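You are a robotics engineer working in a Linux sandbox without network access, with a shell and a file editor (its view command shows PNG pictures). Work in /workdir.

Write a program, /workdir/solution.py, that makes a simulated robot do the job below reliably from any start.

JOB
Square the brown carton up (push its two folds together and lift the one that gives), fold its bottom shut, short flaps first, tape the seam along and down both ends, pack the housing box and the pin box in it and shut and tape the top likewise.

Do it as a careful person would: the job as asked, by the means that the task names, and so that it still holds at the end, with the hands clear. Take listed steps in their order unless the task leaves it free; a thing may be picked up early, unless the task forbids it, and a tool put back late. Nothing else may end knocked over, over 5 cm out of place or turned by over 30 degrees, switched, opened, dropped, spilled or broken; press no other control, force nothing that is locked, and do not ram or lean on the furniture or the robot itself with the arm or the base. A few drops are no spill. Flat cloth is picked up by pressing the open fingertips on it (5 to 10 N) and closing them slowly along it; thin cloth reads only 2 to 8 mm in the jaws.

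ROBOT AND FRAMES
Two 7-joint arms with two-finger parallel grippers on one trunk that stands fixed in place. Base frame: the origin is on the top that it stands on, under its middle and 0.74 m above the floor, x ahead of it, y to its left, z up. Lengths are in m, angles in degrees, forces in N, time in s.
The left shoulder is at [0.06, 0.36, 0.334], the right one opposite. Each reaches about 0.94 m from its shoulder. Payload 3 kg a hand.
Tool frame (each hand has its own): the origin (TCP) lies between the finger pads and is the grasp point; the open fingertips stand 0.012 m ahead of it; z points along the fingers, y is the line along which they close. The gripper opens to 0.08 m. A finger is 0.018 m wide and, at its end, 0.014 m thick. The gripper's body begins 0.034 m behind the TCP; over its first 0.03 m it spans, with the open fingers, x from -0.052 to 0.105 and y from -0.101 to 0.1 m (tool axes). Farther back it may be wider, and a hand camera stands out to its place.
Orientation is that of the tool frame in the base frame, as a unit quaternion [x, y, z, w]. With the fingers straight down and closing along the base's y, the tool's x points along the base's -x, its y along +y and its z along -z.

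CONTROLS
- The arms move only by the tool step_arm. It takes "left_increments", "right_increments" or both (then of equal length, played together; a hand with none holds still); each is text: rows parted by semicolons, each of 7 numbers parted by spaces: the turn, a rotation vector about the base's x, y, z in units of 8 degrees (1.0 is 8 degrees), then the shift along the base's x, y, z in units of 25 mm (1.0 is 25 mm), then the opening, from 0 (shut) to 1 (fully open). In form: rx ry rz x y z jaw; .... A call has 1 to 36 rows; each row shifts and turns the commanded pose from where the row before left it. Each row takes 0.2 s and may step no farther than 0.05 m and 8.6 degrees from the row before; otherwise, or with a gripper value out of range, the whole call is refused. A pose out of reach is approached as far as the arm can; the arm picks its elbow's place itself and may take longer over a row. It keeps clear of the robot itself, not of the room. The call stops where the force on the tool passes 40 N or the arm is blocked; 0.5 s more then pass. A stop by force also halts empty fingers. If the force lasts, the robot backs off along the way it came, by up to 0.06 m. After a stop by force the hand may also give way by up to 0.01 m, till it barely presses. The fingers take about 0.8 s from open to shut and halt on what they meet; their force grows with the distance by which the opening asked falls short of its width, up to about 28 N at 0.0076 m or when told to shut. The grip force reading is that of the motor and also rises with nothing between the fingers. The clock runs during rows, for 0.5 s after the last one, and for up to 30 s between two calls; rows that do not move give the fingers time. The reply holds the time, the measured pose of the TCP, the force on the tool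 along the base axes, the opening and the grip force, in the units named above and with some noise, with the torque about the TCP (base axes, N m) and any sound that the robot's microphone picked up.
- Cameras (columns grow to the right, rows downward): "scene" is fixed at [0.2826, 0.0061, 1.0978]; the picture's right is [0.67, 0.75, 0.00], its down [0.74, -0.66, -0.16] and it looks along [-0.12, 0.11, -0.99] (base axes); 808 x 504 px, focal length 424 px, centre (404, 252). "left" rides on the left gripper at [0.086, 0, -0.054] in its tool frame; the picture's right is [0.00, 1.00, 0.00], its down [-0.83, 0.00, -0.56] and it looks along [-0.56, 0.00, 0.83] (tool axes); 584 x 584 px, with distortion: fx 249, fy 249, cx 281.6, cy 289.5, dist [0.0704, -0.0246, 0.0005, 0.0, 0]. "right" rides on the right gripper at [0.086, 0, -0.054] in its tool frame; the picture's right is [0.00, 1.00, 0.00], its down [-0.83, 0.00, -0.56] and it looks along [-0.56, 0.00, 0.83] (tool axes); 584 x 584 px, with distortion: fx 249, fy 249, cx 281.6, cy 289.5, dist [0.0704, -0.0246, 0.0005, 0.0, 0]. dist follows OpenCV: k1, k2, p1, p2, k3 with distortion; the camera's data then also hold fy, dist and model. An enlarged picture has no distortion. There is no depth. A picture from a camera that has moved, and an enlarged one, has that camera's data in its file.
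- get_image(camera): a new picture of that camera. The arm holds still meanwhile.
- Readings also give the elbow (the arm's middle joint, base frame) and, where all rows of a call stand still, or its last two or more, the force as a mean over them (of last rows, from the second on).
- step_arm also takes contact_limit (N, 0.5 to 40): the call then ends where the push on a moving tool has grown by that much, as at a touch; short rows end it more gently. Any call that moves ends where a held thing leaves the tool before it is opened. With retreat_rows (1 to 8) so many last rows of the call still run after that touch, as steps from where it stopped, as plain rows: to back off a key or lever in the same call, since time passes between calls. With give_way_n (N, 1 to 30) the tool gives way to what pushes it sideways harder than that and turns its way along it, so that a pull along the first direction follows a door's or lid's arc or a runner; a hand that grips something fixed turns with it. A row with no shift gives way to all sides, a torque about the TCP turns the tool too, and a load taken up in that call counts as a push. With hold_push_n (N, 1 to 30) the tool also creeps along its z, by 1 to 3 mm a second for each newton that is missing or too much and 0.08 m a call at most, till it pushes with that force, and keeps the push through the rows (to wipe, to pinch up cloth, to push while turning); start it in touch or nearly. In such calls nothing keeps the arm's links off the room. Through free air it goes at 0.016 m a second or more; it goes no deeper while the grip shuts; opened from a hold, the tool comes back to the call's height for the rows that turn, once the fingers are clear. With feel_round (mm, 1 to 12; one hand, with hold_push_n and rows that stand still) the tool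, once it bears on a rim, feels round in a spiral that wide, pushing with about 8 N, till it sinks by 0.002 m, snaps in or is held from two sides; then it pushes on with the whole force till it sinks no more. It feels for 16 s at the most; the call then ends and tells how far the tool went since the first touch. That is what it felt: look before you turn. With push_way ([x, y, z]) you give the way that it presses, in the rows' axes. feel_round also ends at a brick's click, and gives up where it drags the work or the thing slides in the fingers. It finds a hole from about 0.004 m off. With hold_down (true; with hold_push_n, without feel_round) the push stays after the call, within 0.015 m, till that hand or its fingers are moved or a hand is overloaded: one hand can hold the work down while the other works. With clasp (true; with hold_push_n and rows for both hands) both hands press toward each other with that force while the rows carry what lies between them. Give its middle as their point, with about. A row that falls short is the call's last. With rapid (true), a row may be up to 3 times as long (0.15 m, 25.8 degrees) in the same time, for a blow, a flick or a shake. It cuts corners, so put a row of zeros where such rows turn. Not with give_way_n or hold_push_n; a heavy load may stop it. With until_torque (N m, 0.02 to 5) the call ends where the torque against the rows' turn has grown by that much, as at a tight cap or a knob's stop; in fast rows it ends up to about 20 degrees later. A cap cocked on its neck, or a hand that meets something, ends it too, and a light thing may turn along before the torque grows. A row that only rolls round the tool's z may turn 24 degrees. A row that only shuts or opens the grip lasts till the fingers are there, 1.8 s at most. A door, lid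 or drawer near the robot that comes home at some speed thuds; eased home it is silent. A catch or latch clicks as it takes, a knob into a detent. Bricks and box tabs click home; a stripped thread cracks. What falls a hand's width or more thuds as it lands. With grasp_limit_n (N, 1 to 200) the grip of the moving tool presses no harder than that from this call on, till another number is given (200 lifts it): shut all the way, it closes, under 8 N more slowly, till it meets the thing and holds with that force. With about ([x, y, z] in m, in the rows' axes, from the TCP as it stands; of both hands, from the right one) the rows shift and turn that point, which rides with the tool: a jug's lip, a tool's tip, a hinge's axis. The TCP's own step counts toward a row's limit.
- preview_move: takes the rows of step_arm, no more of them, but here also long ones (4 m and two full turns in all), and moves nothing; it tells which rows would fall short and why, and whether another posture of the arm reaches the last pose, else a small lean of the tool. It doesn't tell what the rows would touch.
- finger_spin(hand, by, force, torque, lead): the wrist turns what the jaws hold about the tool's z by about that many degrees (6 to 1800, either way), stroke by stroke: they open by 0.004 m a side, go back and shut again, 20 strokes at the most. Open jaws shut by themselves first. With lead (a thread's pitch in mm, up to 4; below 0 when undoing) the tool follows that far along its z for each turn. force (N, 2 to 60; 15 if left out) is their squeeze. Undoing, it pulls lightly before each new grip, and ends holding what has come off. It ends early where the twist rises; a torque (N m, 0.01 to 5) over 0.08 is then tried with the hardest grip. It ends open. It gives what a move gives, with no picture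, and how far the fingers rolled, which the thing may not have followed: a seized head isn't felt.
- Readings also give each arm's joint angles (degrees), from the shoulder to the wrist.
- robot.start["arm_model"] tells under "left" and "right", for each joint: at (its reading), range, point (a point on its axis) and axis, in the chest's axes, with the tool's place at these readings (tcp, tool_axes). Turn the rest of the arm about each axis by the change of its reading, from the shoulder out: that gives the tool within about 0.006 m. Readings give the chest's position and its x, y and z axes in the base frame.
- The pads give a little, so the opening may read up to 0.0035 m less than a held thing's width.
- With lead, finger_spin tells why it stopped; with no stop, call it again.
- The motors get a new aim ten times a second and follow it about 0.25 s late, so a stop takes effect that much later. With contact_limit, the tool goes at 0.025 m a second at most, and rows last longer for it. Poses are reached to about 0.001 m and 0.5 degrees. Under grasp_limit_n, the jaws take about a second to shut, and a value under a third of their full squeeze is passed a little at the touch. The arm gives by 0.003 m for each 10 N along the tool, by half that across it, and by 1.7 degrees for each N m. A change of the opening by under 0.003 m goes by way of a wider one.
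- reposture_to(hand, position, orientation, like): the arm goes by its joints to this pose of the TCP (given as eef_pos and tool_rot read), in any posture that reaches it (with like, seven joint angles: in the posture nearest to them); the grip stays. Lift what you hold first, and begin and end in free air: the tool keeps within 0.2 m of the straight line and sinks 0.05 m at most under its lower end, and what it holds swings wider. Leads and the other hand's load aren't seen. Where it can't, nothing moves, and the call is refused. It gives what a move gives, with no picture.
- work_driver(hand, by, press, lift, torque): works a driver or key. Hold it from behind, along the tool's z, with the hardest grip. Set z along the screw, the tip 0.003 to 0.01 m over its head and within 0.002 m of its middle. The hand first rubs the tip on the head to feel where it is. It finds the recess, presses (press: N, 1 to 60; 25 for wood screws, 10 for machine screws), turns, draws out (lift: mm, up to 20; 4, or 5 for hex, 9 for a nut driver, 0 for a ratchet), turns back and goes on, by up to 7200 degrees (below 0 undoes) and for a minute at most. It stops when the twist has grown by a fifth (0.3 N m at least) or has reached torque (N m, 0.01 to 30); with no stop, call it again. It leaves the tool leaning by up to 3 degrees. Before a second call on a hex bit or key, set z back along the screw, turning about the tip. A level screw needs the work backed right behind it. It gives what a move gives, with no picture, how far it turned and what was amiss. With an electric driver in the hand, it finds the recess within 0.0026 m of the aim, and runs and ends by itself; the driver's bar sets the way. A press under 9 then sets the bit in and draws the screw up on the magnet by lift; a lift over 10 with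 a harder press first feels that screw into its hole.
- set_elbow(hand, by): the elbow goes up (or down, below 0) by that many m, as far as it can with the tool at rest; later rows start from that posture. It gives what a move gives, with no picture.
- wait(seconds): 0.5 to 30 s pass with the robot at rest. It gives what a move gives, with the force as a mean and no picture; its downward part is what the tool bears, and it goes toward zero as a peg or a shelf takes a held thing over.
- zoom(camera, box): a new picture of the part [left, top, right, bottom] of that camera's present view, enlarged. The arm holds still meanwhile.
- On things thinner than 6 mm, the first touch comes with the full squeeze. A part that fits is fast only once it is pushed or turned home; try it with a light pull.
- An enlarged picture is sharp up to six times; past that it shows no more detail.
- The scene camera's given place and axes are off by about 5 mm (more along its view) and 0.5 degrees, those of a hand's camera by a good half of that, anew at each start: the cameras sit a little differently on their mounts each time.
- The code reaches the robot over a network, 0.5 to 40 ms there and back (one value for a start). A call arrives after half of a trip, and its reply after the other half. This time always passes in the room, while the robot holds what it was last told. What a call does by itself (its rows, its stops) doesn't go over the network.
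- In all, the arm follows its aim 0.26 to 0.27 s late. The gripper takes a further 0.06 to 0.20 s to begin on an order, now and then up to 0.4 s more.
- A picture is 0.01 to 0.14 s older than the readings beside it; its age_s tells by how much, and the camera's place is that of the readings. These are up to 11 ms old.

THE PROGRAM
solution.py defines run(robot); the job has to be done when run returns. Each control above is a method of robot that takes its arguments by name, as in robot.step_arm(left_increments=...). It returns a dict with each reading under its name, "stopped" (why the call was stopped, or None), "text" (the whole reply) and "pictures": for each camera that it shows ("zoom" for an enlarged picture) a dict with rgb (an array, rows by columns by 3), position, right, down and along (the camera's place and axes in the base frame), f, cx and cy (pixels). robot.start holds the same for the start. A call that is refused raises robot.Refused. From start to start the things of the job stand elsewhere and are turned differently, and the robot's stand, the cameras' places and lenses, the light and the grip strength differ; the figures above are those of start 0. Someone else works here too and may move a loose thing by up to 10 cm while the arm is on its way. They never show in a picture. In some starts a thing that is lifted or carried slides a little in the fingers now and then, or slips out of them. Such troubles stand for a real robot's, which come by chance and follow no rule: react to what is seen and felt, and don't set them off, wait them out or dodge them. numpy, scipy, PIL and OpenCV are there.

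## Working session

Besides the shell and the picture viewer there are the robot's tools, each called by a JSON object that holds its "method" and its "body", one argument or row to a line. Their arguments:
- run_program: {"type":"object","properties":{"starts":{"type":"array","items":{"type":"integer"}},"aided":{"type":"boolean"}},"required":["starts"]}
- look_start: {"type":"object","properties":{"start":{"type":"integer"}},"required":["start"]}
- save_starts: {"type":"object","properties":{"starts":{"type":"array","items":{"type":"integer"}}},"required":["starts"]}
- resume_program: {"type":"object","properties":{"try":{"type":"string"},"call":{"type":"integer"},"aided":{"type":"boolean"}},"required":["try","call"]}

Start 0 reads:
time_s: 0.0
left_eef_pos: [0.4681, 0.473, 0.3409]
left_tool_rot: [0.0, 1.0, 0.0, 0.0]
left_contact_force: [0.2, -0.7, 0.0]
left_wrist_torque: [-0.01, -0.03, -0.01]
left_opening: 0.08
left_grasp_force: 0.0
left_joint angles: [-14.9, -21.9, -0.5, 140.3, -0.2, 61.6, -15.3]
left_elbow: [0.0215, 0.3474, 0.6559]
right_eef_pos: [0.547, -0.0174, 0.3337]
right_tool_rot: [0.0, 1.0, 0.0, 0.0]
right_contact_force: [0.1, 0.2, -0.3]
right_wrist_torque: [0.03, -0.03, 0.0]
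right_opening: 0.0799
right_grasp_force: 0.0
right_joint angles: [30.4, 8.1, 5.0, 107.9, -0.8, 64.0, 35.7]
right_elbow: [0.1624, -0.2906, 0.6353]
chest position: [-0.0001, -0.0001, 0.334]
chest axes: [[1.0, 0.0, 0.0], [0.0, 1.0, 0.0], [0.0, 0.0, 1.0]]
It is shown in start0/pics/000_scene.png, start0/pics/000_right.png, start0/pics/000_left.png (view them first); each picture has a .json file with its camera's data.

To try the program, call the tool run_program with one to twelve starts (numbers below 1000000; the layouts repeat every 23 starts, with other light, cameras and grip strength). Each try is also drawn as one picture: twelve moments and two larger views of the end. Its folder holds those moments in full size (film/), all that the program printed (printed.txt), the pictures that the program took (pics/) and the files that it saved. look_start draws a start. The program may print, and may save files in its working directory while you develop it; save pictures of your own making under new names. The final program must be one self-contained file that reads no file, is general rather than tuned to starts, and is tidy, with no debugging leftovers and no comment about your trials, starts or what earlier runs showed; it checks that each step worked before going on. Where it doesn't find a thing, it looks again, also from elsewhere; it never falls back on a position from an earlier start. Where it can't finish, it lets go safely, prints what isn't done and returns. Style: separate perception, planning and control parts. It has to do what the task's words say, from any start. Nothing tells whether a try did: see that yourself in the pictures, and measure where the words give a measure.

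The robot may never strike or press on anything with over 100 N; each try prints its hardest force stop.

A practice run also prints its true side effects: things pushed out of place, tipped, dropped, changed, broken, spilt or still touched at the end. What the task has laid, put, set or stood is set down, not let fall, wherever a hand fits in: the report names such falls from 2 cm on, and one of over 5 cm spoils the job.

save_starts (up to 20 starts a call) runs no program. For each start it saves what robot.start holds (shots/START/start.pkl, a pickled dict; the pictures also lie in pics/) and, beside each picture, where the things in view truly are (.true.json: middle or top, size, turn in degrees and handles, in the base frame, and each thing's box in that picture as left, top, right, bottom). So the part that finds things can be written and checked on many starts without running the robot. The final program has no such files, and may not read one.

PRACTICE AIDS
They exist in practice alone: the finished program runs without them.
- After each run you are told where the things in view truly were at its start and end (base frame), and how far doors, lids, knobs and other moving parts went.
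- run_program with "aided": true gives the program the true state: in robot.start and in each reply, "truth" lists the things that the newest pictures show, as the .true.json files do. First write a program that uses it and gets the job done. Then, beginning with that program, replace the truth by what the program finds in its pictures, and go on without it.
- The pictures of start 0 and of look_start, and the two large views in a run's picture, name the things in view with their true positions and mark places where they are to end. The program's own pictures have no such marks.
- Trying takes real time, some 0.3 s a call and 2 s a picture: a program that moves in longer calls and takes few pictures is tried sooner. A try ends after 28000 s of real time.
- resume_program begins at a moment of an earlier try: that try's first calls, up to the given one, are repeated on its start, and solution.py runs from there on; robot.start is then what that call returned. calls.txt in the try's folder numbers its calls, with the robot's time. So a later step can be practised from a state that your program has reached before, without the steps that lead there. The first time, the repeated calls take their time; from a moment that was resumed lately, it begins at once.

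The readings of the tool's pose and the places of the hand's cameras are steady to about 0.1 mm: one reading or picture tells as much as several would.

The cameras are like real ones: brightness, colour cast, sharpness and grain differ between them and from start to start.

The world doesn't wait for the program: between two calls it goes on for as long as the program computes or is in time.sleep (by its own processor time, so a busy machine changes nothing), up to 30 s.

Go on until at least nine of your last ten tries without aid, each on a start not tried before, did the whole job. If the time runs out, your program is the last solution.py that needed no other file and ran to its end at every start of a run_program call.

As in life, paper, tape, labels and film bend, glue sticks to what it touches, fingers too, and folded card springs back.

```bash
cd /workdir && ls -laR . | head -50 && cat start0/pics/*.json
```

```text
.:
total 16
drwxr-xr-x  4 agent agent 4096 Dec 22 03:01 .
drwxr-xr-x 22 root  root  4096 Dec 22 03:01 ..
drwxr-xr-x  2 agent agent 4096 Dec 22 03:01 pics
drwxr-xr-x  3 agent agent 4096 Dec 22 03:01 start0

./pics:
total 8
drwxr-xr-x 2 agent agent 4096 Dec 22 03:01 .
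drwxr-xr-x 4 agent agent 4096 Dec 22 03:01 ..

./start0:
total 12
drwxr-xr-x 3 agent agent 4096 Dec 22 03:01 .
drwxr-xr-x 4 agent agent 4096 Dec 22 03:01 ..
drwxr-xr-x 2 agent agent 4096 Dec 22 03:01 pics

./start0/pics:
total 1144
drwxr-xr-x 2 agent agent   4096 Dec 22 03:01 .
drwxr-xr-x 3 agent agent   4096 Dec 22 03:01 ..
-rw-r--r-- 1 agent agent    269 Jan  1  1970 000_left.json
-rw-r--r-- 1 agent agent 340257 Jan  1  1970 000_left.png
-rw-r--r-- 1 agent agent    267 Jan  1  1970 000_right.json
-rw-r--r-- 1 agent agent 324560 Jan  1  1970 000_right.png
-rw-r--r-- 1 agent agent    196 Jan  1  1970 000_scene.json
-rw-r--r-- 1 agent agent 477731 Jan  1  1970 000_scene.png
{"position": [0.383, 0.4731, 0.3948], "right": [0.0002, 1.0, -0.0004], "down": [0.8267, 0.0001, 0.5626], "along": [0.5626, -0.0005, -0.8267], "f": 249.0, "cx": 281.6, "cy": 289.5, "fy": 249.0, "dist": [0.0704, -0.0246, 0.0005, 0.0, 0], "model": "radial", "age_s": 0.04}{"position": [0.4606, -0.0172, 0.3886], "right": [0.0003, 1.0, -0.0005], "down": [0.8264, 0.0, 0.563], "along": [0.563, -0.0006, -0.8264], "f": 249.0, "cx": 281.6, "cy": 289.5, "fy": 249.0, "dist": [0.0704, -0.0246, 0.0005, 0.0, 0], "model": "radial", "age_s": 0.038}{"position": [0.2826, 0.0061, 1.0978], "right": [0.6652, 0.7467, 0.0], "down": [0.737, -0.6566, -0.1603], "along": [-0.1197, 0.1066, -0.9871], "f": 423.9, "cx": 404.0, "cy": 252.0, "age_s": 0.108}
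```

View /workdir/start0/pics/000_scene.png

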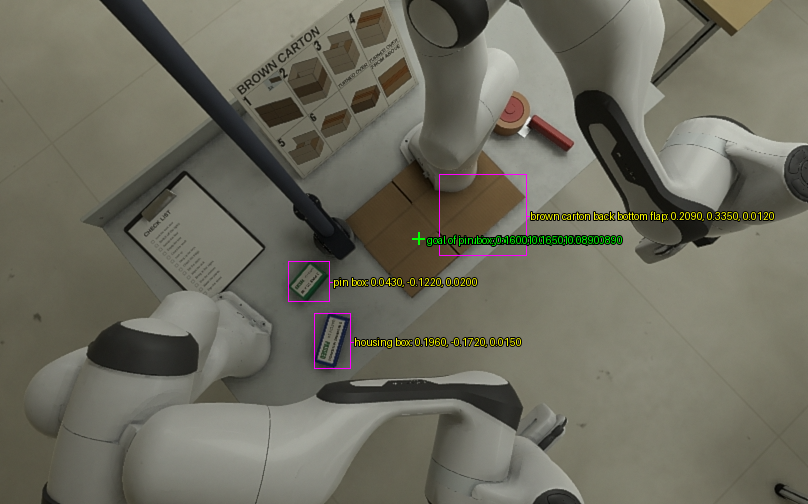

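View /workdir/start0/pics/000_right.png

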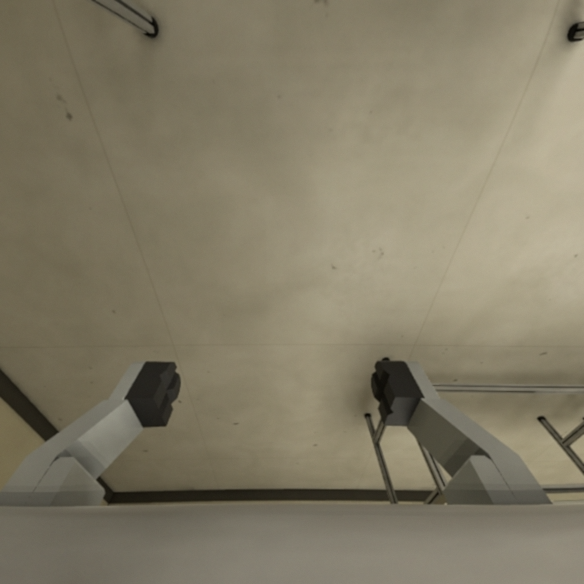

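View /workdir/start0/pics/000_left.png

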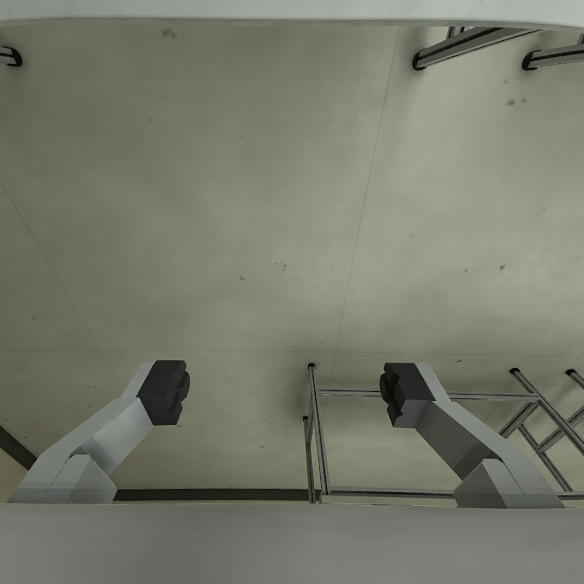

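{"method": "save_starts", "body": {
  "starts": [0,1,2,3,4,5,6,7,8,9,10,11,12,13,14,15,16,17,18,19]
}}

```text
shots/0: start.pkl, pics/000_scene.true.json, pics/000_right.true.json, pics/000_left.true.json
shots/1: start.pkl, pics/000_scene.true.json, pics/000_right.true.json, pics/000_left.true.json
shots/2: start.pkl, pics/000_scene.true.json, pics/000_right.true.json, pics/000_left.true.json
shots/3: start.pkl, pics/000_scene.true.json, pics/000_right.true.json, pics/000_left.true.json
shots/4: start.pkl, pics/000_scene.true.json, pics/000_right.true.json, pics/000_left.true.json
shots/5: start.pkl, pics/000_scene.true.json, pics/000_right.true.json, pics/000_left.true.json
shots/6: start.pkl, pics/000_scene.true.json, pics/000_right.true.json, pics/000_left.true.json
shots/7: start.pkl, pics/000_scene.true.json, pics/000_right.true.json, pics/000_left.true.json
shots/8: start.pkl, pics/000_scene.true.json, pics/000_right.true.json, pics/000_left.true.json
shots/9: start.pkl, pics/000_scene.true.json, pics/000_right.true.json, pics/000_left.true.json
shots/10: start.pkl, pics/000_scene.true.json, pics/000_right.true.json, pics/000_left.true.json
shots/11: start.pkl, pics/000_scene.true.json, pics/000_right.true.json, pics/000_left.true.json
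shots/12: start.pkl, pics/000_scene.true.json, pics/000_right.true.json, pics/000_left.true.json
shots/13: start.pkl, pics/000_scene.true.json, pics/000_right.true.json, pics/000_left.true.json
shots/14: start.pkl, pics/000_scene.true.json, pics/000_right.true.json, pics/000_left.true.json
shots/15: start.pkl, pics/000_scene.true.json, pics/000_right.true.json, pics/000_left.true.json
shots/16: start.pkl, pics/000_scene.true.json, pics/000_right.true.json, pics/000_left.true.json
shots/17: start.pkl, pics/000_scene.true.json, pics/000_right.true.json, pics/000_left.true.json
shots/18: start.pkl, pics/000_scene.true.json, pics/000_right.true.json, pics/000_left.true.json
shots/19: start.pkl, pics/000_scene.true.json, pics/000_right.true.json, pics/000_left.true.json
```

```bash
cd /workdir && nproc && free -g && python3 -c "import cv2, numpy, scipy; print(cv2.__version__, numpy.__version__, scipy.__version__)"; pip list 2>/dev/null | head -50; python3 --version
```

```text
2
               total        used        free      shared  buff/cache   available
Mem:               3           0           3           0           0           3
Swap:              0           0           0
4.12.0 2.3.5 1.16.1
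Python 3.13.15
```

{"method": "save_starts", "body": {
  "starts": [20,21,22,23,24,46]
}}

```text
shots/20: start.pkl, pics/000_scene.true.json, pics/000_right.true.json, pics/000_left.true.json
shots/21: start.pkl, pics/000_scene.true.json, pics/000_right.true.json, pics/000_left.true.json
shots/22: start.pkl, pics/000_scene.true.json, pics/000_right.true.json, pics/000_left.true.json
shots/23: start.pkl, pics/000_scene.true.json, pics/000_right.true.json, pics/000_left.true.json
shots/24: start.pkl, pics/000_scene.true.json, pics/000_right.true.json, pics/000_left.true.json
shots/46: start.pkl, pics/000_scene.true.json, pics/000_right.true.json, pics/000_left.true.json
```

```bash
cd /workdir && ls -R shots/0; cat shots/0/pics/000_scene.true.json; echo; cat shots/0/pics/000_left.true.json; python3 -c "
import pickle
d=pickle.load(open('shots/0/start.pkl','rb'))
for k,v in d.items():
    if k!='pictures': print(k, ':', v)
for k,v in d['pictures'].items():
    print(k,{a:b for a,b in v.items() if a!='rgb'})
"
```

```text
shots/0:
pics
start.pkl

shots/0/pics:
000_left.json
000_left.png
000_left.true.json
000_right.json
000_right.png
000_right.true.json
000_scene.json
000_scene.png
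000_scene.true.json
{"time_s": 0.0, "things": [{"name": "housing box", "centre": [0.196, -0.172, 0.015], "size": [0.125, 0.054, 0.03], "yaw": -57.0, "tilt": 0, "foot_top_z": [0.0, 0.03], "box": [314, 313, 350, 368]}, {"name": "brown carton inside", "top": [0.16, 0.165, 0.089], "size": [0.228, 0.158], "yaw": 90.0}, {"name": "pin box", "centre": [0.043, -0.122, 0.02], "size": [0.085, 0.056, 0.04], "yaw": -80.0, "tilt": 0, "foot_top_z": [0.0, 0.04], "box": [288, 261, 329, 301]}, {"name": "brown carton back bottom flap", "centre": [0.209, 0.335, 0.012], "handles": [[0.244, 0.374, 0.012]], "moves": "turns", "axis": [0.0, 1.0, 0.0], "pivot": [0.166, 0.335, 0.012], "now": 0.0, "shut_open": [90.0, 0.0], "box": [439, 174, 526, 255]}]}
{"time_s": 0.0, "things": [{"name": "housing box", "centre": [0.196, -0.172, 0.015], "size": [0.125, 0.054, 0.03], "yaw": -57.0, "tilt": 0, "foot_top_z": [0.0, 0.03]}, {"name": "brown carton inside", "top": [0.16, 0.165, 0.089], "size": [0.228, 0.158], "yaw": 90.0}, {"name": "pin box", "centre": [0.043, -0.122, 0.02], "size": [0.085, 0.056, 0.04], "yaw": -80.0, "tilt": 0, "foot_top_z": [0.0, 0.04]}, {"name": "brown carton back bottom flap", "centre": [0.209, 0.335, 0.012], "handles": [[0.244, 0.374, 0.012]], "moves": "turns", "axis": [0.0, 1.0, 0.0], "pivot": [0.166, 0.335, 0.012], "now": 0.0, "shut_open": [90.0, 0.0]}]}stopped : None
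text : time_s: 0.0
left_eef_pos: [0.4681, 0.473, 0.3409]
left_tool_rot: [0.0, 1.0, 0.0, 0.0]
left_contact_force: [0.2, -0.7, 0.0]
left_wrist_torque: [-0.01, -0.03, -0.01]
left_opening: 0.08
left_grasp_force: 0.0
left_joint angles: [-14.9, -21.9, -0.5, 140.3, -0.2, 61.6, -15.3]
left_elbow: [0.0215, 0.3474, 0.6559]
right_eef_pos: [0.547, -0.0174, 0.3337]
right_tool_rot: [0.0, 1.0, 0.0, 0.0]
right_contact_force: [0.1, 0.2, -0.3]
right_wrist_torque: [0.03, -0.03, 0.0]
right_opening: 0.0799
right_grasp_force: 0.0
right_joint angles: [30.4, 8.1, 5.0, 107.9, -0.8, 64.0, 35.7]
right_elbow: [0.1624, -0.2906, 0.6353]
chest position: [-0.0001, -0.0001, 0.334]
chest axes: [[1.0, 0.0, 0.0], [0.0, 1.0, 0.0], [0.0, 0.0, 1.0]]
time_s : 0.0
left_eef_pos : [0.4681, 0.473, 0.3409]
left_tool_rot : [0.0, 1.0, 0.0, 0.0]
left_contact_force : [0.2, -0.7, 0.0]
left_wrist_torque : [-0.01, -0.03, -0.01]
left_opening : 0.08
left_grasp_force : 0.0
left_joint angles : [-14.9, -21.9, -0.5, 140.3, -0.2, 61.6, -15.3]
left_elbow : [0.0215, 0.3474, 0.6559]
right_eef_pos : [0.547, -0.0174, 0.3337]
right_tool_rot : [0.0, 1.0, 0.0, 0.0]
right_contact_force : [0.1, 0.2, -0.3]
right_wrist_torque : [0.03, -0.03, 0.0]
right_opening : 0.0799
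right_grasp_force : 0.0
right_joint angles : [30.4, 8.1, 5.0, 107.9, -0.8, 64.0, 35.7]
right_elbow : [0.1624, -0.2906, 0.6353]
chest position : [-0.0001, -0.0001, 0.334]
chest axes : [[1.0, 0.0, 0.0], [0.0, 1.0, 0.0], [0.0, 0.0, 1.0]]
arm_model : {'left': {'at': [-14.93, -21.92, -0.54, 140.3, -0.23, 61.62, -15.31], 'range': [[-164.0, 164.0], [-99.0, 99.0], [-164.0, 164.0], [6.0, 174.0], [-164.0, 164.0], [-33.0, 179.0], [-209.0, 119.0]], 'point': [[0.06, 0.36, 0.0], [0.06, 0.36, 0.0], [-0.054, 0.3296, 0.2932], [0.0198, 0.3501, 0.324], [0.3834, 0.45, 0.214], [0.3834, 0.45, 0.214], [0.4682, 0.4732, 0.107]], 'axis': [[0.0, 0.0, -1.0], [-0.2576, 0.9663, 0.0], [0.3607, 0.0961, -0.9277], [-0.266, 0.964, -0.0035], [-0.8485, -0.2324, 0.4754], [-0.2642, 0.9645, 0.0], [0.0, 0.0, 1.0]], 'slides': [False, False, False, False, False, False, False], 'tcp': [0.4682, 0.4732, 0.007], 'tool_axes': [[-1.0, -0.0001, 0.0], [-0.0001, 1.0, 0.0], [0.0, 0.0, -1.0]]}, 'right': {'at': [30.39, 8.13, 4.98, 107.93, -0.78, 63.97, 35.65], 'range': [[-164.0, 164.0], [-99.0, 99.0], [-164.0, 164.0], [6.0, 174.0], [-164.0, 164.0], [-33.0, 179.0], [-209.0, 119.0]], 'point': [[0.06, -0.36, 0.0], [0.06, -0.36, 0.0], [0.0986, -0.3374, 0.3129], [0.1651, -0.2901, 0.3012], [0.4755, -0.0687, 0.2068], [0.4755, -0.0687, 0.2068], [0.547, -0.0174, 0.0998]], 'axis': [[0.0, 0.0, 1.0], [-0.5059, 0.8626, 0.0], [0.122, 0.0716, 0.9899], [-0.578, 0.8159, 0.0123], [0.7301, 0.5238, -0.4389], [-0.5829, 0.8125, 0.0001], [0.0, 0.0001, -1.0]], 'slides': [False, False, False, False, False, False, False], 'tcp': [0.547, -0.0174, -0.0002], 'tool_axes': [[-1.0, -0.0001, 0.0], [-0.0001, 1.0, 0.0001], [0.0, 0.0001, -1.0]]}}
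scene {'position': array([0.2826, 0.0061, 1.0978]), 'right': array([0.6652, 0.7467, 0.    ]), 'down': array([ 0.737 , -0.6566, -0.1603]), 'along': array([-0.1197,  0.1066, -0.9871]), 'f': 423.9, 'cx': 404.0, 'cy': 252.0, 'age_s': 0.108}
right {'position': array([ 0.4606, -0.0172,  0.3886]), 'right': array([ 3.e-04,  1.e+00, -5.e-04]), 'down': array([0.8264, 0.    , 0.563 ]), 'along': array([ 5.630e-01, -6.000e-04, -8.264e-01]), 'f': 249.0, 'cx': 281.6, 'cy': 289.5, 'fy': 249.0, 'dist': array([ 0.0704, -0.0246,  0.0005,  0.    ,  0.    ]), 'model': 'radial', 'age_s': 0.038}
left {'position': array([0.383 , 0.4731, 0.3948]), 'right': array([ 2.e-04,  1.e+00, -4.e-04]), 'down': array([8.267e-01, 1.000e-04, 5.626e-01]), 'along': array([ 5.626e-01, -5.000e-04, -8.267e-01]), 'f': 249.0, 'cx': 281.6, 'cy': 289.5, 'fy': 249.0, 'dist': array([ 0.0704, -0.0246,  0.0005,  0.    ,  0.    ]), 'model': 'radial', 'age_s': 0.04}
```

```bash
cd /workdir && mkdir -p dev view && python3 -c "
import json,pickle
import numpy as np, cv2
ims=[]
for s in list(range(25))+[46]:
    t=json.load(open(f'shots/{s}/pics/000_scene.true.json'))
    d=pickle.load(open(f'shots/{s}/start.pkl','rb'))
    print('==',s, d['left_eef_pos'], d['right_eef_pos'], d['chest position'], d['pictures']['scene']['position'], d['pictures']['scene']['f'], d['arm_model']['left']['point'][0])
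    for th in t['things']:
        print('   ',{k:v for k,v in th.items() if k not in('box','tilt','foot_top_z','moves','now','shut_open')})
    im=d['pictures']['scene']['rgb'][:,:,::-1].copy()
    cv2.putText(im,str(s),(10,30),0,1,(0,0,255),2)
    ims.append(im)
for k in range(4):
    g=ims[k*6:k*6+6]
    cv2.imwrite(f'view/starts{k}.png',np.vstack([np.hstack(g[i:i+2]) for i in range(0,6,2)]))
"
```

```text
== 0 [0.4681, 0.473, 0.3409] [0.547, -0.0174, 0.3337] [-0.0001, -0.0001, 0.334] [0.2826 0.0061 1.0978] 423.9 [0.06, 0.36, 0.0]
    {'name': 'housing box', 'centre': [0.196, -0.172, 0.015], 'size': [0.125, 0.054, 0.03], 'yaw': -57.0}
    {'name': 'brown carton inside', 'top': [0.16, 0.165, 0.089], 'size': [0.228, 0.158], 'yaw': 90.0}
    {'name': 'pin box', 'centre': [0.043, -0.122, 0.02], 'size': [0.085, 0.056, 0.04], 'yaw': -80.0}
    {'name': 'brown carton back bottom flap', 'centre': [0.209, 0.335, 0.012], 'handles': [[0.244, 0.374, 0.012]], 'axis': [0.0, 1.0, 0.0], 'pivot': [0.166, 0.335, 0.012]}
== 1 [0.5292, 0.4137, 0.2692] [0.558, -0.044, 0.3317] [0.0, 0.0001, 0.334] [ 0.3757 -0.0835  1.0578] 490.6 [0.06, 0.36, 0.0]
    {'name': 'housing box', 'centre': [0.193, -0.101, 0.015], 'size': [0.125, 0.054, 0.03], 'yaw': 100.0}
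    {'name': 'brown carton inside', 'top': [0.16, 0.115, 0.089], 'size': [0.228, 0.158], 'yaw': 90.0}
    {'name': 'pin box', 'centre': [0.004, -0.161, 0.02], 'size': [0.085, 0.056, 0.04], 'yaw': -43.0}
    {'name': 'brown carton back bottom flap', 'centre': [0.209, 0.285, 0.012], 'handles': [[0.244, 0.324, 0.012]], 'axis': [0.0, 1.0, 0.0], 'pivot': [0.166, 0.285, 0.012]}
== 2 [0.6076, -0.0355, 0.2461] [0.4719, -0.4634, 0.281] [-0.0001, -0.0, 0.334] [-0.0585 -0.0612  1.0709] 569.5 [0.06, 0.36, 0.0]
    {'name': 'housing box', 'centre': [0.092, 0.176, 0.015], 'size': [0.125, 0.054, 0.03], 'yaw': 35.0}
    {'name': 'brown carton inside', 'top': [0.09, -0.165, 0.089], 'size': [0.228, 0.158], 'yaw': -90.0}
    {'name': 'pin box', 'centre': [0.215, 0.147, 0.02], 'size': [0.085, 0.056, 0.04], 'yaw': -77.0}
    {'name': 'leaflet', 'centre': [0.529, -0.25, 0.133], 'size': [0.42, 0.193, 0.265], 'yaw': -90.0}
    {'name': 'brown carton back top flap', 'centre': [0.229, -0.335, 0.012], 'handles': [[0.264, -0.335, 0.012]], 'axis': [0.0, 1.0, 0.0], 'pivot': [0.186, -0.335, 0.012]}
    {'name': 'red tape gun', 'centre': [0.164, -0.586, 0.029], 'size': [0.307, 0.125, 0.058], 'yaw': 10.0, 'handles': [[0.075, -0.619, 0.029]]}
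    {'name': 'clipboard', 'centre': [0.5, 0.28, 0.009], 'size': [0.228, 0.32, 0.018], 'yaw': -84.0}
== 3 [0.5837, 0.3, 0.334] [0.5137, -0.1411, 0.3426] [0.0001, -0.0, 0.3342] [-0.0794 -0.0572  1.1189] 504.4 [0.06, 0.36, 0.0]
    {'name': 'housing box', 'centre': [0.066, 0.174, 0.015], 'size': [0.125, 0.054, 0.03], 'yaw': 157.0}
    {'name': 'brown carton inside', 'top': [0.101, -0.061, 0.089], 'size': [0.228, 0.158], 'yaw': -100.0}
    {'name': 'pin box', 'centre': [0.243, 0.132, 0.02], 'size': [0.085, 0.056, 0.04], 'yaw': -16.0}
    {'name': 'leaflet', 'centre': [0.559, -0.073, 0.133], 'size': [0.42, 0.193, 0.265], 'yaw': -87.0}
    {'name': 'clipboard', 'centre': [0.5, 0.38, 0.009], 'size': [0.228, 0.32, 0.018], 'yaw': -84.0}
    {'name': 'brown carton left top flap', 'centre': [0.239, -0.049, 0.009], 'handles': [[0.274, -0.055, 0.009]], 'axis': [0.17, 0.99, -0.03], 'pivot': [0.197, -0.042, 0.009]}
    {'name': 'brown carton front top flap', 'centre': [0.237, -0.084, 0.002], 'handles': [[0.272, -0.09, 0.002]], 'axis': [-0.17, -0.99, 0.0], 'pivot': [0.195, -0.077, 0.002]}
== 4 [0.6382, 0.271, 0.2884] [0.5007, -0.2179, 0.2551] [-0.0, -0.0, 0.334] [-0.049   0.0036  1.1048] 435.5 [0.06, 0.36, 0.0]
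    {'name': 'housing box', 'centre': [0.105, 0.181, 0.015], 'size': [0.125, 0.054, 0.03], 'yaw': -96.0}
    {'name': 'brown carton inside', 'top': [0.137, -0.1, 0.089], 'size': [0.228, 0.158], 'yaw': -72.0}
    {'name': 'pin box', 'centre': [0.233, 0.165, 0.02], 'size': [0.085, 0.056, 0.04], 'yaw': 107.0}
    {'name': 'leaflet', 'centre': [0.537, -0.137, 0.133], 'size': [0.42, 0.193, 0.265], 'yaw': -85.0}
    {'name': 'brown carton back top flap', 'centre': [0.321, -0.219, 0.012], 'handles': [[0.354, -0.209, 0.012]], 'axis': [-0.3, 0.95, 0.0], 'pivot': [0.28, -0.232, 0.012]}
    {'name': 'clipboard', 'centre': [0.5, 0.28, 0.009], 'size': [0.228, 0.32, 0.018], 'yaw': -84.0}
    {'name': 'brown carton back wall', 'centre': [0.231, -0.248, 0.012], 'axis': [-0.95, -0.3, 0.0], 'pivot': [0.268, -0.362, 0.01]}
    {'name': 'brown carton front top flap', 'centre': [0.269, -0.058, 0.002], 'handles': [[0.302, -0.047, 0.002]], 'axis': [0.3, -0.95, 0.0], 'pivot': [0.228, -0.071, 0.002]}
    {'name': 'brown carton left top flap', 'centre': [0.255, -0.025, 0.009], 'handles': [[0.288, -0.015, 0.009]], 'axis': [-0.3, 0.95, -0.03], 'pivot': [0.214, -0.038, 0.009]}
    {'name': 'brown carton back bottom flap', 'centre': [0.142, -0.276, 0.012], 'handles': [[0.121, -0.324, 0.012]], 'axis': [0.3, -0.95, 0.0], 'pivot': [0.183, -0.263, 0.012]}
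    {'name': 'brown carton left wall', 'centre': [0.169, -0.053, 0.009], 'axis': [-0.95, -0.3, 0.0], 'pivot': [0.195, -0.134, 0.01]}
== 5 [0.5144, -0.0374, 0.3064] [0.4531, -0.4961, 0.3017] [-0.0001, 0.0, 0.334] [ 0.0085 -0.111   1.0757] 577.8 [0.06, 0.36, 0.0]
    {'name': 'housing box', 'centre': [0.067, 0.124, 0.015], 'size': [0.125, 0.054, 0.03], 'yaw': -100.0}
    {'name': 'brown carton inside', 'top': [0.1, -0.174, 0.089], 'size': [0.228, 0.158], 'yaw': -89.0}
    {'name': 'pin box', 'centre': [0.343, 0.045, 0.02], 'size': [0.085, 0.056, 0.04], 'yaw': -138.0}
    {'name': 'leaflet', 'centre': [0.523, -0.193, 0.133], 'size': [0.42, 0.193, 0.265], 'yaw': -91.0}
    {'name': 'red tape gun', 'centre': [0.243, -0.574, 0.029], 'size': [0.307, 0.125, 0.058], 'yaw': -3.0, 'handles': [[0.149, -0.587, 0.029]]}
    {'name': 'brown carton back top flap', 'centre': [0.24, -0.342, 0.012], 'handles': [[0.275, -0.342, 0.012]], 'axis': [-0.01, 1.0, 0.0], 'pivot': [0.197, -0.343, 0.012]}
    {'name': 'brown carton left top flap', 'centre': [0.234, -0.137, 0.009], 'handles': [[0.269, -0.137, 0.009]], 'axis': [-0.01, 1.0, -0.03], 'pivot': [0.191, -0.138, 0.009]}
    {'name': 'brown carton front top flap', 'centre': [0.238, -0.172, 0.002], 'handles': [[0.273, -0.172, 0.002]], 'axis': [0.01, -1.0, 0.0], 'pivot': [0.195, -0.173, 0.002]}
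    {'name': 'clipboard', 'centre': [0.5, 0.28, 0.009], 'size': [0.228, 0.32, 0.018], 'yaw': -84.0}
    {'name': 'brown carton back wall', 'centre': [0.147, -0.343, 0.012], 'axis': [-1.0, -0.01, 0.0], 'pivot': [0.148, -0.463, 0.01]}
== 6 [0.5716, 0.3369, 0.3171] [0.5183, -0.0792, 0.329] [0.0, -0.0002, 0.334] [0.3484 0.0066 1.0886] 605.3 [0.06, 0.36, 0.0]
    {'name': 'housing box', 'centre': [0.196, -0.107, 0.015], 'size': [0.125, 0.054, 0.03], 'yaw': 104.0}
    {'name': 'brown carton inside', 'top': [0.16, 0.115, 0.089], 'size': [0.228, 0.158], 'yaw': 90.0}
    {'name': 'pin box', 'centre': [0.072, -0.189, 0.02], 'size': [0.085, 0.056, 0.04], 'yaw': -155.0}
== 7 [0.4889, 0.2403, 0.3386] [0.6458, -0.1943, 0.2838] [-0.0, -0.0001, 0.334] [ 0.4417 -0.0524  1.1057] 667.4 [0.06, 0.36, 0.0]
    {'name': 'housing box', 'centre': [0.198, -0.205, 0.015], 'size': [0.125, 0.054, 0.03], 'yaw': 14.0}
    {'name': 'brown carton inside', 'top': [0.16, 0.115, 0.089], 'size': [0.228, 0.158], 'yaw': 90.0}
    {'name': 'pin box', 'centre': [0.045, -0.175, 0.02], 'size': [0.085, 0.056, 0.04], 'yaw': 105.0}
    {'name': 'brown carton back bottom flap', 'centre': [0.209, 0.285, 0.012], 'handles': [[0.244, 0.324, 0.012]], 'axis': [0.0, 1.0, 0.0], 'pivot': [0.166, 0.285, 0.012]}
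== 8 [0.5311, 0.4424, 0.3435] [0.6773, -0.0939, 0.2658] [0.0, 0.0003, 0.334] [0.6018 0.0596 1.0557] 660.1 [0.06, 0.36, 0.0]
    {'name': 'housing box', 'centre': [0.197, -0.1, 0.015], 'size': [0.125, 0.054, 0.03], 'yaw': 80.0}
    {'name': 'brown carton inside', 'top': [0.16, 0.115, 0.089], 'size': [0.228, 0.158], 'yaw': 90.0}
    {'name': 'pin box', 'centre': [0.054, -0.152, 0.02], 'size': [0.085, 0.056, 0.04], 'yaw': 176.0}
== 9 [0.5525, -0.0898, 0.3131] [0.4466, -0.5216, 0.3032] [0.0, -0.0, 0.334] [-0.0261  0.0512  1.019 ] 392.2 [0.06, 0.36, 0.0]
    {'name': 'housing box', 'centre': [0.114, 0.112, 0.015], 'size': [0.125, 0.054, 0.03], 'yaw': -84.0}
    {'name': 'brown carton inside', 'top': [0.09, -0.165, 0.089], 'size': [0.228, 0.158], 'yaw': -90.0}
    {'name': 'pin box', 'centre': [0.254, 0.135, 0.02], 'size': [0.085, 0.056, 0.04], 'yaw': 35.0}
    {'name': 'leaflet', 'centre': [0.529, -0.25, 0.133], 'size': [0.42, 0.193, 0.265], 'yaw': -90.0}
    {'name': 'red tape gun', 'centre': [0.164, -0.586, 0.029], 'size': [0.307, 0.125, 0.058], 'yaw': 10.0, 'handles': [[0.075, -0.619, 0.029]]}
    {'name': 'brown carton right top flap', 'centre': [0.225, -0.37, 0.005], 'handles': [[0.26, -0.37, 0.005]], 'axis': [0.0, -1.0, 0.03], 'pivot': [0.182, -0.37, 0.005]}
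    {'name': 'brown carton back top flap', 'centre': [0.229, -0.335, 0.012], 'handles': [[0.264, -0.335, 0.012]], 'axis': [0.0, 1.0, 0.0], 'pivot': [0.186, -0.335, 0.012]}
    {'name': 'brown carton left top flap', 'centre': [0.225, -0.13, 0.009], 'handles': [[0.26, -0.13, 0.009]], 'axis': [0.0, 1.0, -0.03], 'pivot': [0.182, -0.13, 0.009]}
== 10 [0.6139, 0.0313, 0.2867] [0.4373, -0.3643, 0.3391] [0.0002, -0.0001, 0.3339] [-0.0873 -0.0887  1.0556] 607.9 [0.06, 0.36, 0.0]
    {'name': 'housing box', 'centre': [0.036, 0.171, 0.015], 'size': [0.125, 0.054, 0.03], 'yaw': -114.0}
    {'name': 'brown carton inside', 'top': [0.095, -0.138, 0.089], 'size': [0.228, 0.158], 'yaw': -76.0}
    {'name': 'pin box', 'centre': [0.229, 0.111, 0.02], 'size': [0.085, 0.056, 0.04], 'yaw': 126.0}
    {'name': 'leaflet', 'centre': [0.498, -0.187, 0.133], 'size': [0.42, 0.193, 0.265], 'yaw': -78.0}
    {'name': 'brown carton back top flap', 'centre': [0.271, -0.269, 0.012], 'handles': [[0.305, -0.26, 0.012]], 'axis': [-0.25, 0.97, 0.0], 'pivot': [0.23, -0.28, 0.012]}
    {'name': 'clipboard', 'centre': [0.5, 0.28, 0.009], 'size': [0.228, 0.32, 0.018], 'yaw': -84.0}
    {'name': 'red tape gun', 'centre': [0.227, -0.554, 0.029], 'size': [0.307, 0.125, 0.058], 'yaw': 27.0, 'handles': [[0.152, -0.612, 0.029]]}
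    {'name': 'brown carton back wall', 'centre': [0.18, -0.292, 0.012], 'axis': [-0.97, -0.25, 0.0], 'pivot': [0.21, -0.408, 0.01]}
== 11 [0.6296, 0.2347, 0.2633] [0.5003, -0.2103, 0.267] [-0.0001, 0.0001, 0.334] [-0.0602 -0.1134  1.1189] 692.4 [0.06, 0.36, 0.0]
    {'name': 'housing box', 'centre': [0.047, 0.132, 0.015], 'size': [0.125, 0.054, 0.03], 'yaw': -116.0}
    {'name': 'brown carton inside', 'top': [0.159, -0.106, 0.089], 'size': [0.228, 0.158], 'yaw': -77.0}
    {'name': 'pin box', 'centre': [0.181, 0.184, 0.02], 'size': [0.085, 0.056, 0.04], 'yaw': 161.0}
    {'name': 'leaflet', 'centre': [0.471, -0.053, 0.133], 'size': [0.42, 0.193, 0.265], 'yaw': -87.0}
    {'name': 'brown carton back top flap', 'centre': [0.332, -0.239, 0.012], 'handles': [[0.366, -0.232, 0.012]], 'axis': [-0.23, 0.97, 0.0], 'pivot': [0.29, -0.249, 0.012]}
    {'name': 'clipboard', 'centre': [0.5, 0.38, 0.009], 'size': [0.228, 0.32, 0.018], 'yaw': -84.0}
    {'name': 'brown carton front top flap', 'centre': [0.293, -0.074, 0.002], 'handles': [[0.327, -0.066, 0.002]], 'axis': [0.23, -0.97, 0.0], 'pivot': [0.251, -0.084, 0.002]}
    {'name': 'brown carton back wall', 'centre': [0.241, -0.261, 0.012], 'axis': [-0.97, -0.23, 0.0], 'pivot': [0.268, -0.378, 0.01]}
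    {'name': 'brown carton left top flap', 'centre': [0.282, -0.041, 0.009], 'handles': [[0.315, -0.033, 0.009]], 'axis': [-0.23, 0.97, -0.03], 'pivot': [0.239, -0.051, 0.009]}
    {'name': 'brown carton left wall', 'centre': [0.194, -0.061, 0.009], 'axis': [-0.97, -0.23, 0.0], 'pivot': [0.213, -0.144, 0.01]}
    {'name': 'brown carton back bottom flap', 'centre': [0.149, -0.282, 0.012], 'handles': [[0.124, -0.328, 0.012]], 'axis': [0.23, -0.97, 0.0], 'pivot': [0.191, -0.272, 0.012]}
== 12 [0.5226, 0.0599, 0.3167] [0.4165, -0.4101, 0.3364] [-0.0001, 0.0001, 0.3341] [ 0.0273 -0.0402  1.0823] 448.0 [0.06, 0.36, 0.0]
    {'name': 'housing box', 'centre': [0.042, 0.162, 0.015], 'size': [0.125, 0.054, 0.03], 'yaw': -24.0}
    {'name': 'brown carton inside', 'top': [0.134, -0.146, 0.089], 'size': [0.228, 0.158], 'yaw': -81.0}
    {'name': 'pin box', 'centre': [0.218, 0.146, 0.02], 'size': [0.085, 0.056, 0.04], 'yaw': 116.0}
    {'name': 'leaflet', 'centre': [0.566, -0.134, 0.133], 'size': [0.42, 0.193, 0.265], 'yaw': -90.0}
    {'name': 'brown carton back top flap', 'centre': [0.297, -0.293, 0.012], 'handles': [[0.332, -0.287, 0.012]], 'axis': [-0.16, 0.99, 0.0], 'pivot': [0.255, -0.299, 0.012]}
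    {'name': 'red tape gun', 'centre': [0.255, -0.6, 0.029], 'size': [0.307, 0.125, 0.058], 'yaw': 34.0, 'handles': [[0.187, -0.666, 0.029]]}
    {'name': 'clipboard', 'centre': [0.5, 0.28, 0.009], 'size': [0.228, 0.32, 0.018], 'yaw': -84.0}
    {'name': 'brown carton back wall', 'centre': [0.204, -0.307, 0.012], 'axis': [-0.99, -0.16, 0.0], 'pivot': [0.223, -0.426, 0.01]}
    {'name': 'brown carton left top flap', 'centre': [0.262, -0.091, 0.009], 'handles': [[0.296, -0.085, 0.009]], 'axis': [-0.16, 0.99, -0.03], 'pivot': [0.219, -0.097, 0.009]}
    {'name': 'brown carton front top flap', 'centre': [0.271, -0.125, 0.002], 'handles': [[0.305, -0.119, 0.002]], 'axis': [0.16, -0.99, 0.0], 'pivot': [0.228, -0.131, 0.002]}
== 13 [0.5906, 0.3201, 0.2509] [0.5524, -0.2307, 0.3272] [-0.0001, -0.0, 0.3339] [-0.1019  0.0288  1.1064] 601.7 [0.06, 0.36, 0.0]
    {'name': 'housing box', 'centre': [0.233, 0.171, 0.015], 'size': [0.125, 0.054, 0.03], 'yaw': -90.0}
    {'name': 'brown carton inside', 'top': [0.084, -0.088, 0.089], 'size': [0.228, 0.158], 'yaw': -86.0}
    {'name': 'pin box', 'centre': [0.039, 0.197, 0.02], 'size': [0.085, 0.056, 0.04], 'yaw': 114.0}
    {'name': 'clipboard', 'centre': [0.5, 0.38, 0.009], 'size': [0.228, 0.32, 0.018], 'yaw': -84.0}
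    {'name': 'leaflet', 'centre': [0.453, -0.284, 0.133], 'size': [0.42, 0.193, 0.265], 'yaw': -93.0}
    {'name': 'brown carton back top flap', 'centre': [0.235, -0.247, 0.012], 'handles': [[0.27, -0.244, 0.012]], 'axis': [-0.08, 1.0, 0.0], 'pivot': [0.192, -0.25, 0.012]}
== 14 [0.4833, -0.0432, 0.241] [0.4087, -0.5281, 0.3326] [-0.0001, 0.0, 0.334] [-0.0055  0.1179  1.0475] 408.6 [0.06, 0.36, 0.0]
    {'name': 'housing box', 'centre': [0.043, 0.137, 0.015], 'size': [0.125, 0.054, 0.03], 'yaw': -142.0}
    {'name': 'brown carton inside', 'top': [0.09, -0.165, 0.089], 'size': [0.228, 0.158], 'yaw': -90.0}
    {'name': 'pin box', 'centre': [0.258, 0.1, 0.02], 'size': [0.085, 0.056, 0.04], 'yaw': -23.0}
    {'name': 'leaflet', 'centre': [0.529, -0.25, 0.133], 'size': [0.42, 0.193, 0.265], 'yaw': -90.0}
    {'name': 'brown carton left top flap', 'centre': [0.225, -0.13, 0.009], 'handles': [[0.26, -0.13, 0.009]], 'axis': [0.0, 1.0, -0.03], 'pivot': [0.182, -0.13, 0.009]}
    {'name': 'brown carton front top flap', 'centre': [0.229, -0.165, 0.002], 'handles': [[0.264, -0.165, 0.002]], 'axis': [0.0, -1.0, 0.0], 'pivot': [0.186, -0.165, 0.002]}
    {'name': 'red tape gun', 'centre': [0.164, -0.586, 0.029], 'size': [0.307, 0.125, 0.058], 'yaw': 10.0, 'handles': [[0.075, -0.619, 0.029]]}
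    {'name': 'clipboard', 'centre': [0.5, 0.28, 0.009], 'size': [0.228, 0.32, 0.018], 'yaw': -84.0}
    {'name': 'brown carton right top flap', 'centre': [0.225, -0.37, 0.005], 'handles': [[0.26, -0.37, 0.005]], 'axis': [0.0, -1.0, 0.03], 'pivot': [0.182, -0.37, 0.005]}
    {'name': 'brown carton back top flap', 'centre': [0.229, -0.335, 0.012], 'handles': [[0.264, -0.335, 0.012]], 'axis': [0.0, 1.0, 0.0], 'pivot': [0.186, -0.335, 0.012]}
    {'name': 'brown carton left wall', 'centre': [0.135, -0.13, 0.009], 'axis': [-1.0, 0.0, 0.0], 'pivot': [0.135, -0.215, 0.01]}
== 15 [0.6419, 0.2145, 0.3277] [0.4851, -0.276, 0.3162] [-0.0002, 0.0001, 0.3339] [-0.7696  0.5391  1.4562] 692.4 [0.06, 0.36, 0.0]
    {'name': 'housing box', 'centre': [0.043, 0.199, 0.015], 'size': [0.125, 0.054, 0.03], 'yaw': -159.0}
    {'name': 'brown carton inside', 'top': [0.124, -0.112, 0.089], 'size': [0.228, 0.158], 'yaw': -80.0}
    {'name': 'pin box', 'centre': [0.192, 0.217, 0.02], 'size': [0.085, 0.056, 0.04], 'yaw': -22.0}
    {'name': 'leaflet', 'centre': [0.49, -0.091, 0.133], 'size': [0.42, 0.193, 0.265], 'yaw': -76.0}
    {'name': 'brown carton back top flap', 'centre': [0.289, -0.256, 0.012], 'handles': [[0.323, -0.25, 0.012]], 'axis': [-0.17, 0.99, 0.0], 'pivot': [0.246, -0.263, 0.012]}
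    {'name': 'clipboard', 'centre': [0.5, 0.38, 0.009], 'size': [0.228, 0.32, 0.018], 'yaw': -84.0}
    {'name': 'red tape gun', 'centre': [0.246, -0.492, 0.029], 'size': [0.307, 0.125, 0.058], 'yaw': 3.0, 'handles': [[0.153, -0.515, 0.029]]}
    {'name': 'brown carton back wall', 'centre': [0.196, -0.272, 0.012], 'axis': [-0.99, -0.17, 0.0], 'pivot': [0.217, -0.39, 0.01]}
    {'name': 'brown carton front top flap', 'centre': [0.26, -0.088, 0.002], 'handles': [[0.295, -0.082, 0.002]], 'axis': [0.17, -0.99, 0.0], 'pivot': [0.218, -0.096, 0.002]}
    {'name': 'brown carton left top flap', 'centre': [0.25, -0.054, 0.009], 'handles': [[0.285, -0.048, 0.009]], 'axis': [-0.17, 0.99, -0.03], 'pivot': [0.208, -0.062, 0.009]}
== 16 [0.4762, 0.474, 0.2914] [0.5709, 0.0064, 0.2793] [-0.0001, -0.0, 0.334] [0.2978 0.0455 1.0984] 588.0 [0.06, 0.36, 0.0]
    {'name': 'housing box', 'centre': [0.182, -0.109, 0.015], 'size': [0.125, 0.054, 0.03], 'yaw': 94.0}
    {'name': 'brown carton inside', 'top': [0.16, 0.165, 0.089], 'size': [0.228, 0.158], 'yaw': 90.0}
    {'name': 'pin box', 'centre': [0.071, -0.166, 0.02], 'size': [0.085, 0.056, 0.04], 'yaw': 74.0}
    {'name': 'brown carton back bottom flap', 'centre': [0.209, 0.335, 0.012], 'handles': [[0.243, 0.374, 0.012]], 'axis': [0.0, 1.0, 0.0], 'pivot': [0.166, 0.335, 0.012]}
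== 17 [0.4973, 0.3033, 0.3404] [0.5346, -0.1045, 0.3113] [-0.0, 0.0001, 0.3342] [0.4614 0.079  1.0484] 661.8 [0.06, 0.36, 0.0]
    {'name': 'housing box', 'centre': [0.164, -0.151, 0.015], 'size': [0.125, 0.054, 0.03], 'yaw': 116.0}
    {'name': 'brown carton inside', 'top': [0.16, 0.115, 0.089], 'size': [0.228, 0.158], 'yaw': 90.0}
    {'name': 'pin box', 'centre': [0.038, -0.199, 0.02], 'size': [0.085, 0.056, 0.04], 'yaw': 83.0}
    {'name': 'brown carton back bottom flap', 'centre': [0.209, 0.285, 0.012], 'handles': [[0.244, 0.324, 0.012]], 'axis': [0.0, 1.0, 0.0], 'pivot': [0.166, 0.285, 0.012]}
== 18 [0.49, 0.4595, 0.3125] [0.5783, -0.1261, 0.3159] [0.0, -0.0, 0.3339] [0.5419 0.0316 1.0325] 692.4 [0.06, 0.36, 0.0]
    {'name': 'housing box', 'centre': [0.21, -0.087, 0.015], 'size': [0.125, 0.054, 0.03], 'yaw': -49.0}
    {'name': 'brown carton inside', 'top': [0.16, 0.115, 0.089], 'size': [0.228, 0.158], 'yaw': 90.0}
    {'name': 'pin box', 'centre': [0.085, -0.151, 0.02], 'size': [0.085, 0.056, 0.04], 'yaw': -31.0}
    {'name': 'brown carton back bottom flap', 'centre': [0.209, 0.285, 0.012], 'handles': [[0.244, 0.324, 0.012]], 'axis': [0.0, 1.0, 0.0], 'pivot': [0.166, 0.285, 0.012]}
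== 19 [0.4827, 0.474, 0.3441] [0.5521, 0.0619, 0.2441] [-0.0, 0.0, 0.334] [0.2788 0.057  1.0924] 654.1 [0.06, 0.36, 0.0]
    {'name': 'housing box', 'centre': [0.192, -0.162, 0.015], 'size': [0.125, 0.054, 0.03], 'yaw': -2.0}
    {'name': 'brown carton inside', 'top': [0.16, 0.165, 0.089], 'size': [0.228, 0.158], 'yaw': 90.0}
    {'name': 'pin box', 'centre': [0.023, -0.137, 0.02], 'size': [0.085, 0.056, 0.04], 'yaw': -117.0}
    {'name': 'brown carton left bottom flap', 'centre': [0.205, 0.13, 0.009], 'handles': [[0.24, 0.157, 0.01]], 'axis': [0.0, 1.0, 0.03], 'pivot': [0.162, 0.13, 0.009]}
    {'name': 'brown carton front bottom flap', 'centre': [0.209, 0.165, 0.002], 'handles': [[0.244, 0.126, 0.002]], 'axis': [0.0, -1.0, 0.0], 'pivot': [0.166, 0.165, 0.002]}
== 20 [0.4916, 0.3023, 0.3424] [0.6708, -0.0695, 0.2627] [-0.0, 0.0, 0.334] [0.4211 0.1068 1.1245] 681.9 [0.06, 0.36, 0.0]
    {'name': 'housing box', 'centre': [0.183, -0.152, 0.015], 'size': [0.125, 0.054, 0.03], 'yaw': 82.0}
    {'name': 'brown carton inside', 'top': [0.16, 0.115, 0.089], 'size': [0.228, 0.158], 'yaw': 90.0}
    {'name': 'pin box', 'centre': [0.004, -0.157, 0.02], 'size': [0.085, 0.056, 0.04], 'yaw': -166.0}
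    {'name': 'brown carton back bottom flap', 'centre': [0.209, 0.285, 0.012], 'handles': [[0.243, 0.324, 0.012]], 'axis': [0.0, 1.0, 0.0], 'pivot': [0.166, 0.285, 0.012]}
== 21 [0.6371, -0.0206, 0.31] [0.3662, -0.5048, 0.255] [-0.0, -0.0, 0.3341] [-0.0056  0.0364  1.0604] 466.3 [0.06, 0.36, 0.0]
    {'name': 'housing box', 'centre': [0.12, 0.14, 0.015], 'size': [0.125, 0.054, 0.03], 'yaw': 3.0}
    {'name': 'brown carton inside', 'top': [0.09, -0.165, 0.089], 'size': [0.228, 0.158], 'yaw': -90.0}
    {'name': 'pin box', 'centre': [0.253, 0.108, 0.02], 'size': [0.085, 0.056, 0.04], 'yaw': 59.0}
    {'name': 'red tape gun', 'centre': [0.164, -0.586, 0.029], 'size': [0.307, 0.125, 0.058], 'yaw': 10.0, 'handles': [[0.075, -0.619, 0.029]]}
    {'name': 'brown carton right top flap', 'centre': [0.225, -0.37, 0.005], 'handles': [[0.26, -0.37, 0.005]], 'axis': [0.0, -1.0, 0.03], 'pivot': [0.182, -0.37, 0.005]}
    {'name': 'brown carton back top flap', 'centre': [0.229, -0.335, 0.012], 'handles': [[0.264, -0.335, 0.012]], 'axis': [0.0, 1.0, 0.0], 'pivot': [0.186, -0.335, 0.012]}
    {'name': 'leaflet', 'centre': [0.529, -0.25, 0.133], 'size': [0.42, 0.193, 0.265], 'yaw': -90.0}
    {'name': 'brown carton back wall', 'centre': [0.135, -0.335, 0.012], 'axis': [-1.0, 0.0, 0.0], 'pivot': [0.135, -0.455, 0.01]}
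    {'name': 'brown carton back bottom flap', 'centre': [0.041, -0.335, 0.012], 'handles': [[0.006, -0.374, 0.012]], 'axis': [0.0, -1.0, 0.0], 'pivot': [0.084, -0.335, 0.012]}
    {'name': 'brown carton front top flap', 'centre': [0.229, -0.165, 0.002], 'handles': [[0.264, -0.165, 0.002]], 'axis': [0.0, -1.0, 0.0], 'pivot': [0.186, -0.165, 0.002]}
    {'name': 'clipboard', 'centre': [0.5, 0.28, 0.009], 'size': [0.228, 0.32, 0.018], 'yaw': -84.0}
== 22 [0.4837, 0.3208, 0.2757] [0.5258, -0.1385, 0.3114] [0.0, 0.0001, 0.3341] [0.2942 0.1554 1.0736] 675.2 [0.06, 0.36, 0.0]
    {'name': 'housing box', 'centre': [0.204, -0.112, 0.015], 'size': [0.125, 0.054, 0.03], 'yaw': 144.0}
    {'name': 'brown carton inside', 'top': [0.16, 0.115, 0.089], 'size': [0.228, 0.158], 'yaw': 90.0}
    {'name': 'pin box', 'centre': [0.017, -0.173, 0.02], 'size': [0.085, 0.056, 0.04], 'yaw': 66.0}
    {'name': 'brown carton back bottom flap', 'centre': [0.209, 0.285, 0.012], 'handles': [[0.243, 0.324, 0.012]], 'axis': [0.0, 1.0, 0.0], 'pivot': [0.166, 0.285, 0.012]}
    {'name': 'brown carton front bottom flap', 'centre': [0.209, 0.115, 0.002], 'handles': [[0.244, 0.076, 0.002]], 'axis': [0.0, -1.0, 0.0], 'pivot': [0.166, 0.115, 0.002]}
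== 23 [0.4262, 0.5194, 0.2915] [0.485, 0.0086, 0.3411] [0.0001, 0.0002, 0.3341] [0.3057 0.0064 1.0844] 479.9 [0.06, 0.36, 0.0]
    {'name': 'housing box', 'centre': [0.196, -0.172, 0.015], 'size': [0.125, 0.054, 0.03], 'yaw': -57.0}
    {'name': 'brown carton inside', 'top': [0.16, 0.165, 0.089], 'size': [0.228, 0.158], 'yaw': 90.0}
    {'name': 'pin box', 'centre': [0.043, -0.122, 0.02], 'size': [0.085, 0.056, 0.04], 'yaw': -80.0}
    {'name': 'brown carton back bottom flap', 'centre': [0.209, 0.335, 0.012], 'handles': [[0.244, 0.374, 0.012]], 'axis': [0.0, 1.0, 0.0], 'pivot': [0.166, 0.335, 0.012]}
== 24 [0.4656, 0.3305, 0.3017] [0.5643, -0.1199, 0.2927] [0.0, 0.0, 0.334] [0.2644 0.0165 1.0893] 469.5 [0.06, 0.36, 0.0]
    {'name': 'housing box', 'centre': [0.193, -0.101, 0.015], 'size': [0.125, 0.054, 0.03], 'yaw': 100.0}
    {'name': 'brown carton inside', 'top': [0.16, 0.115, 0.089], 'size': [0.228, 0.158], 'yaw': 90.0}
    {'name': 'pin box', 'centre': [0.004, -0.161, 0.02], 'size': [0.085, 0.056, 0.04], 'yaw': -43.0}
    {'name': 'brown carton back bottom flap', 'centre': [0.209, 0.285, 0.012], 'handles': [[0.244, 0.324, 0.012]], 'axis': [0.0, 1.0, 0.0], 'pivot': [0.166, 0.285, 0.012]}
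    {'name': 'brown carton front bottom flap', 'centre': [0.209, 0.115, 0.002], 'handles': [[0.244, 0.076, 0.002]], 'axis': [0.0, -1.0, 0.0], 'pivot': [0.166, 0.115, 0.002]}
== 46 [0.435, 0.4621, 0.3485] [0.5662, 0.0287, 0.273] [-0.0, 0.0002, 0.334] [ 0.3216 -0.0382  1.0955] 435.5 [0.06, 0.36, 0.0]
    {'name': 'housing box', 'centre': [0.196, -0.172, 0.015], 'size': [0.125, 0.054, 0.03], 'yaw': -57.0}
    {'name': 'brown carton inside', 'top': [0.16, 0.165, 0.089], 'size': [0.228, 0.158], 'yaw': 90.0}
    {'name': 'pin box', 'centre': [0.043, -0.122, 0.02], 'size': [0.085, 0.056, 0.04], 'yaw': -80.0}
    {'name': 'brown carton back bottom flap', 'centre': [0.209, 0.335, 0.012], 'handles': [[0.244, 0.374, 0.012]], 'axis': [0.0, 1.0, 0.0], 'pivot': [0.166, 0.335, 0.012]}
```

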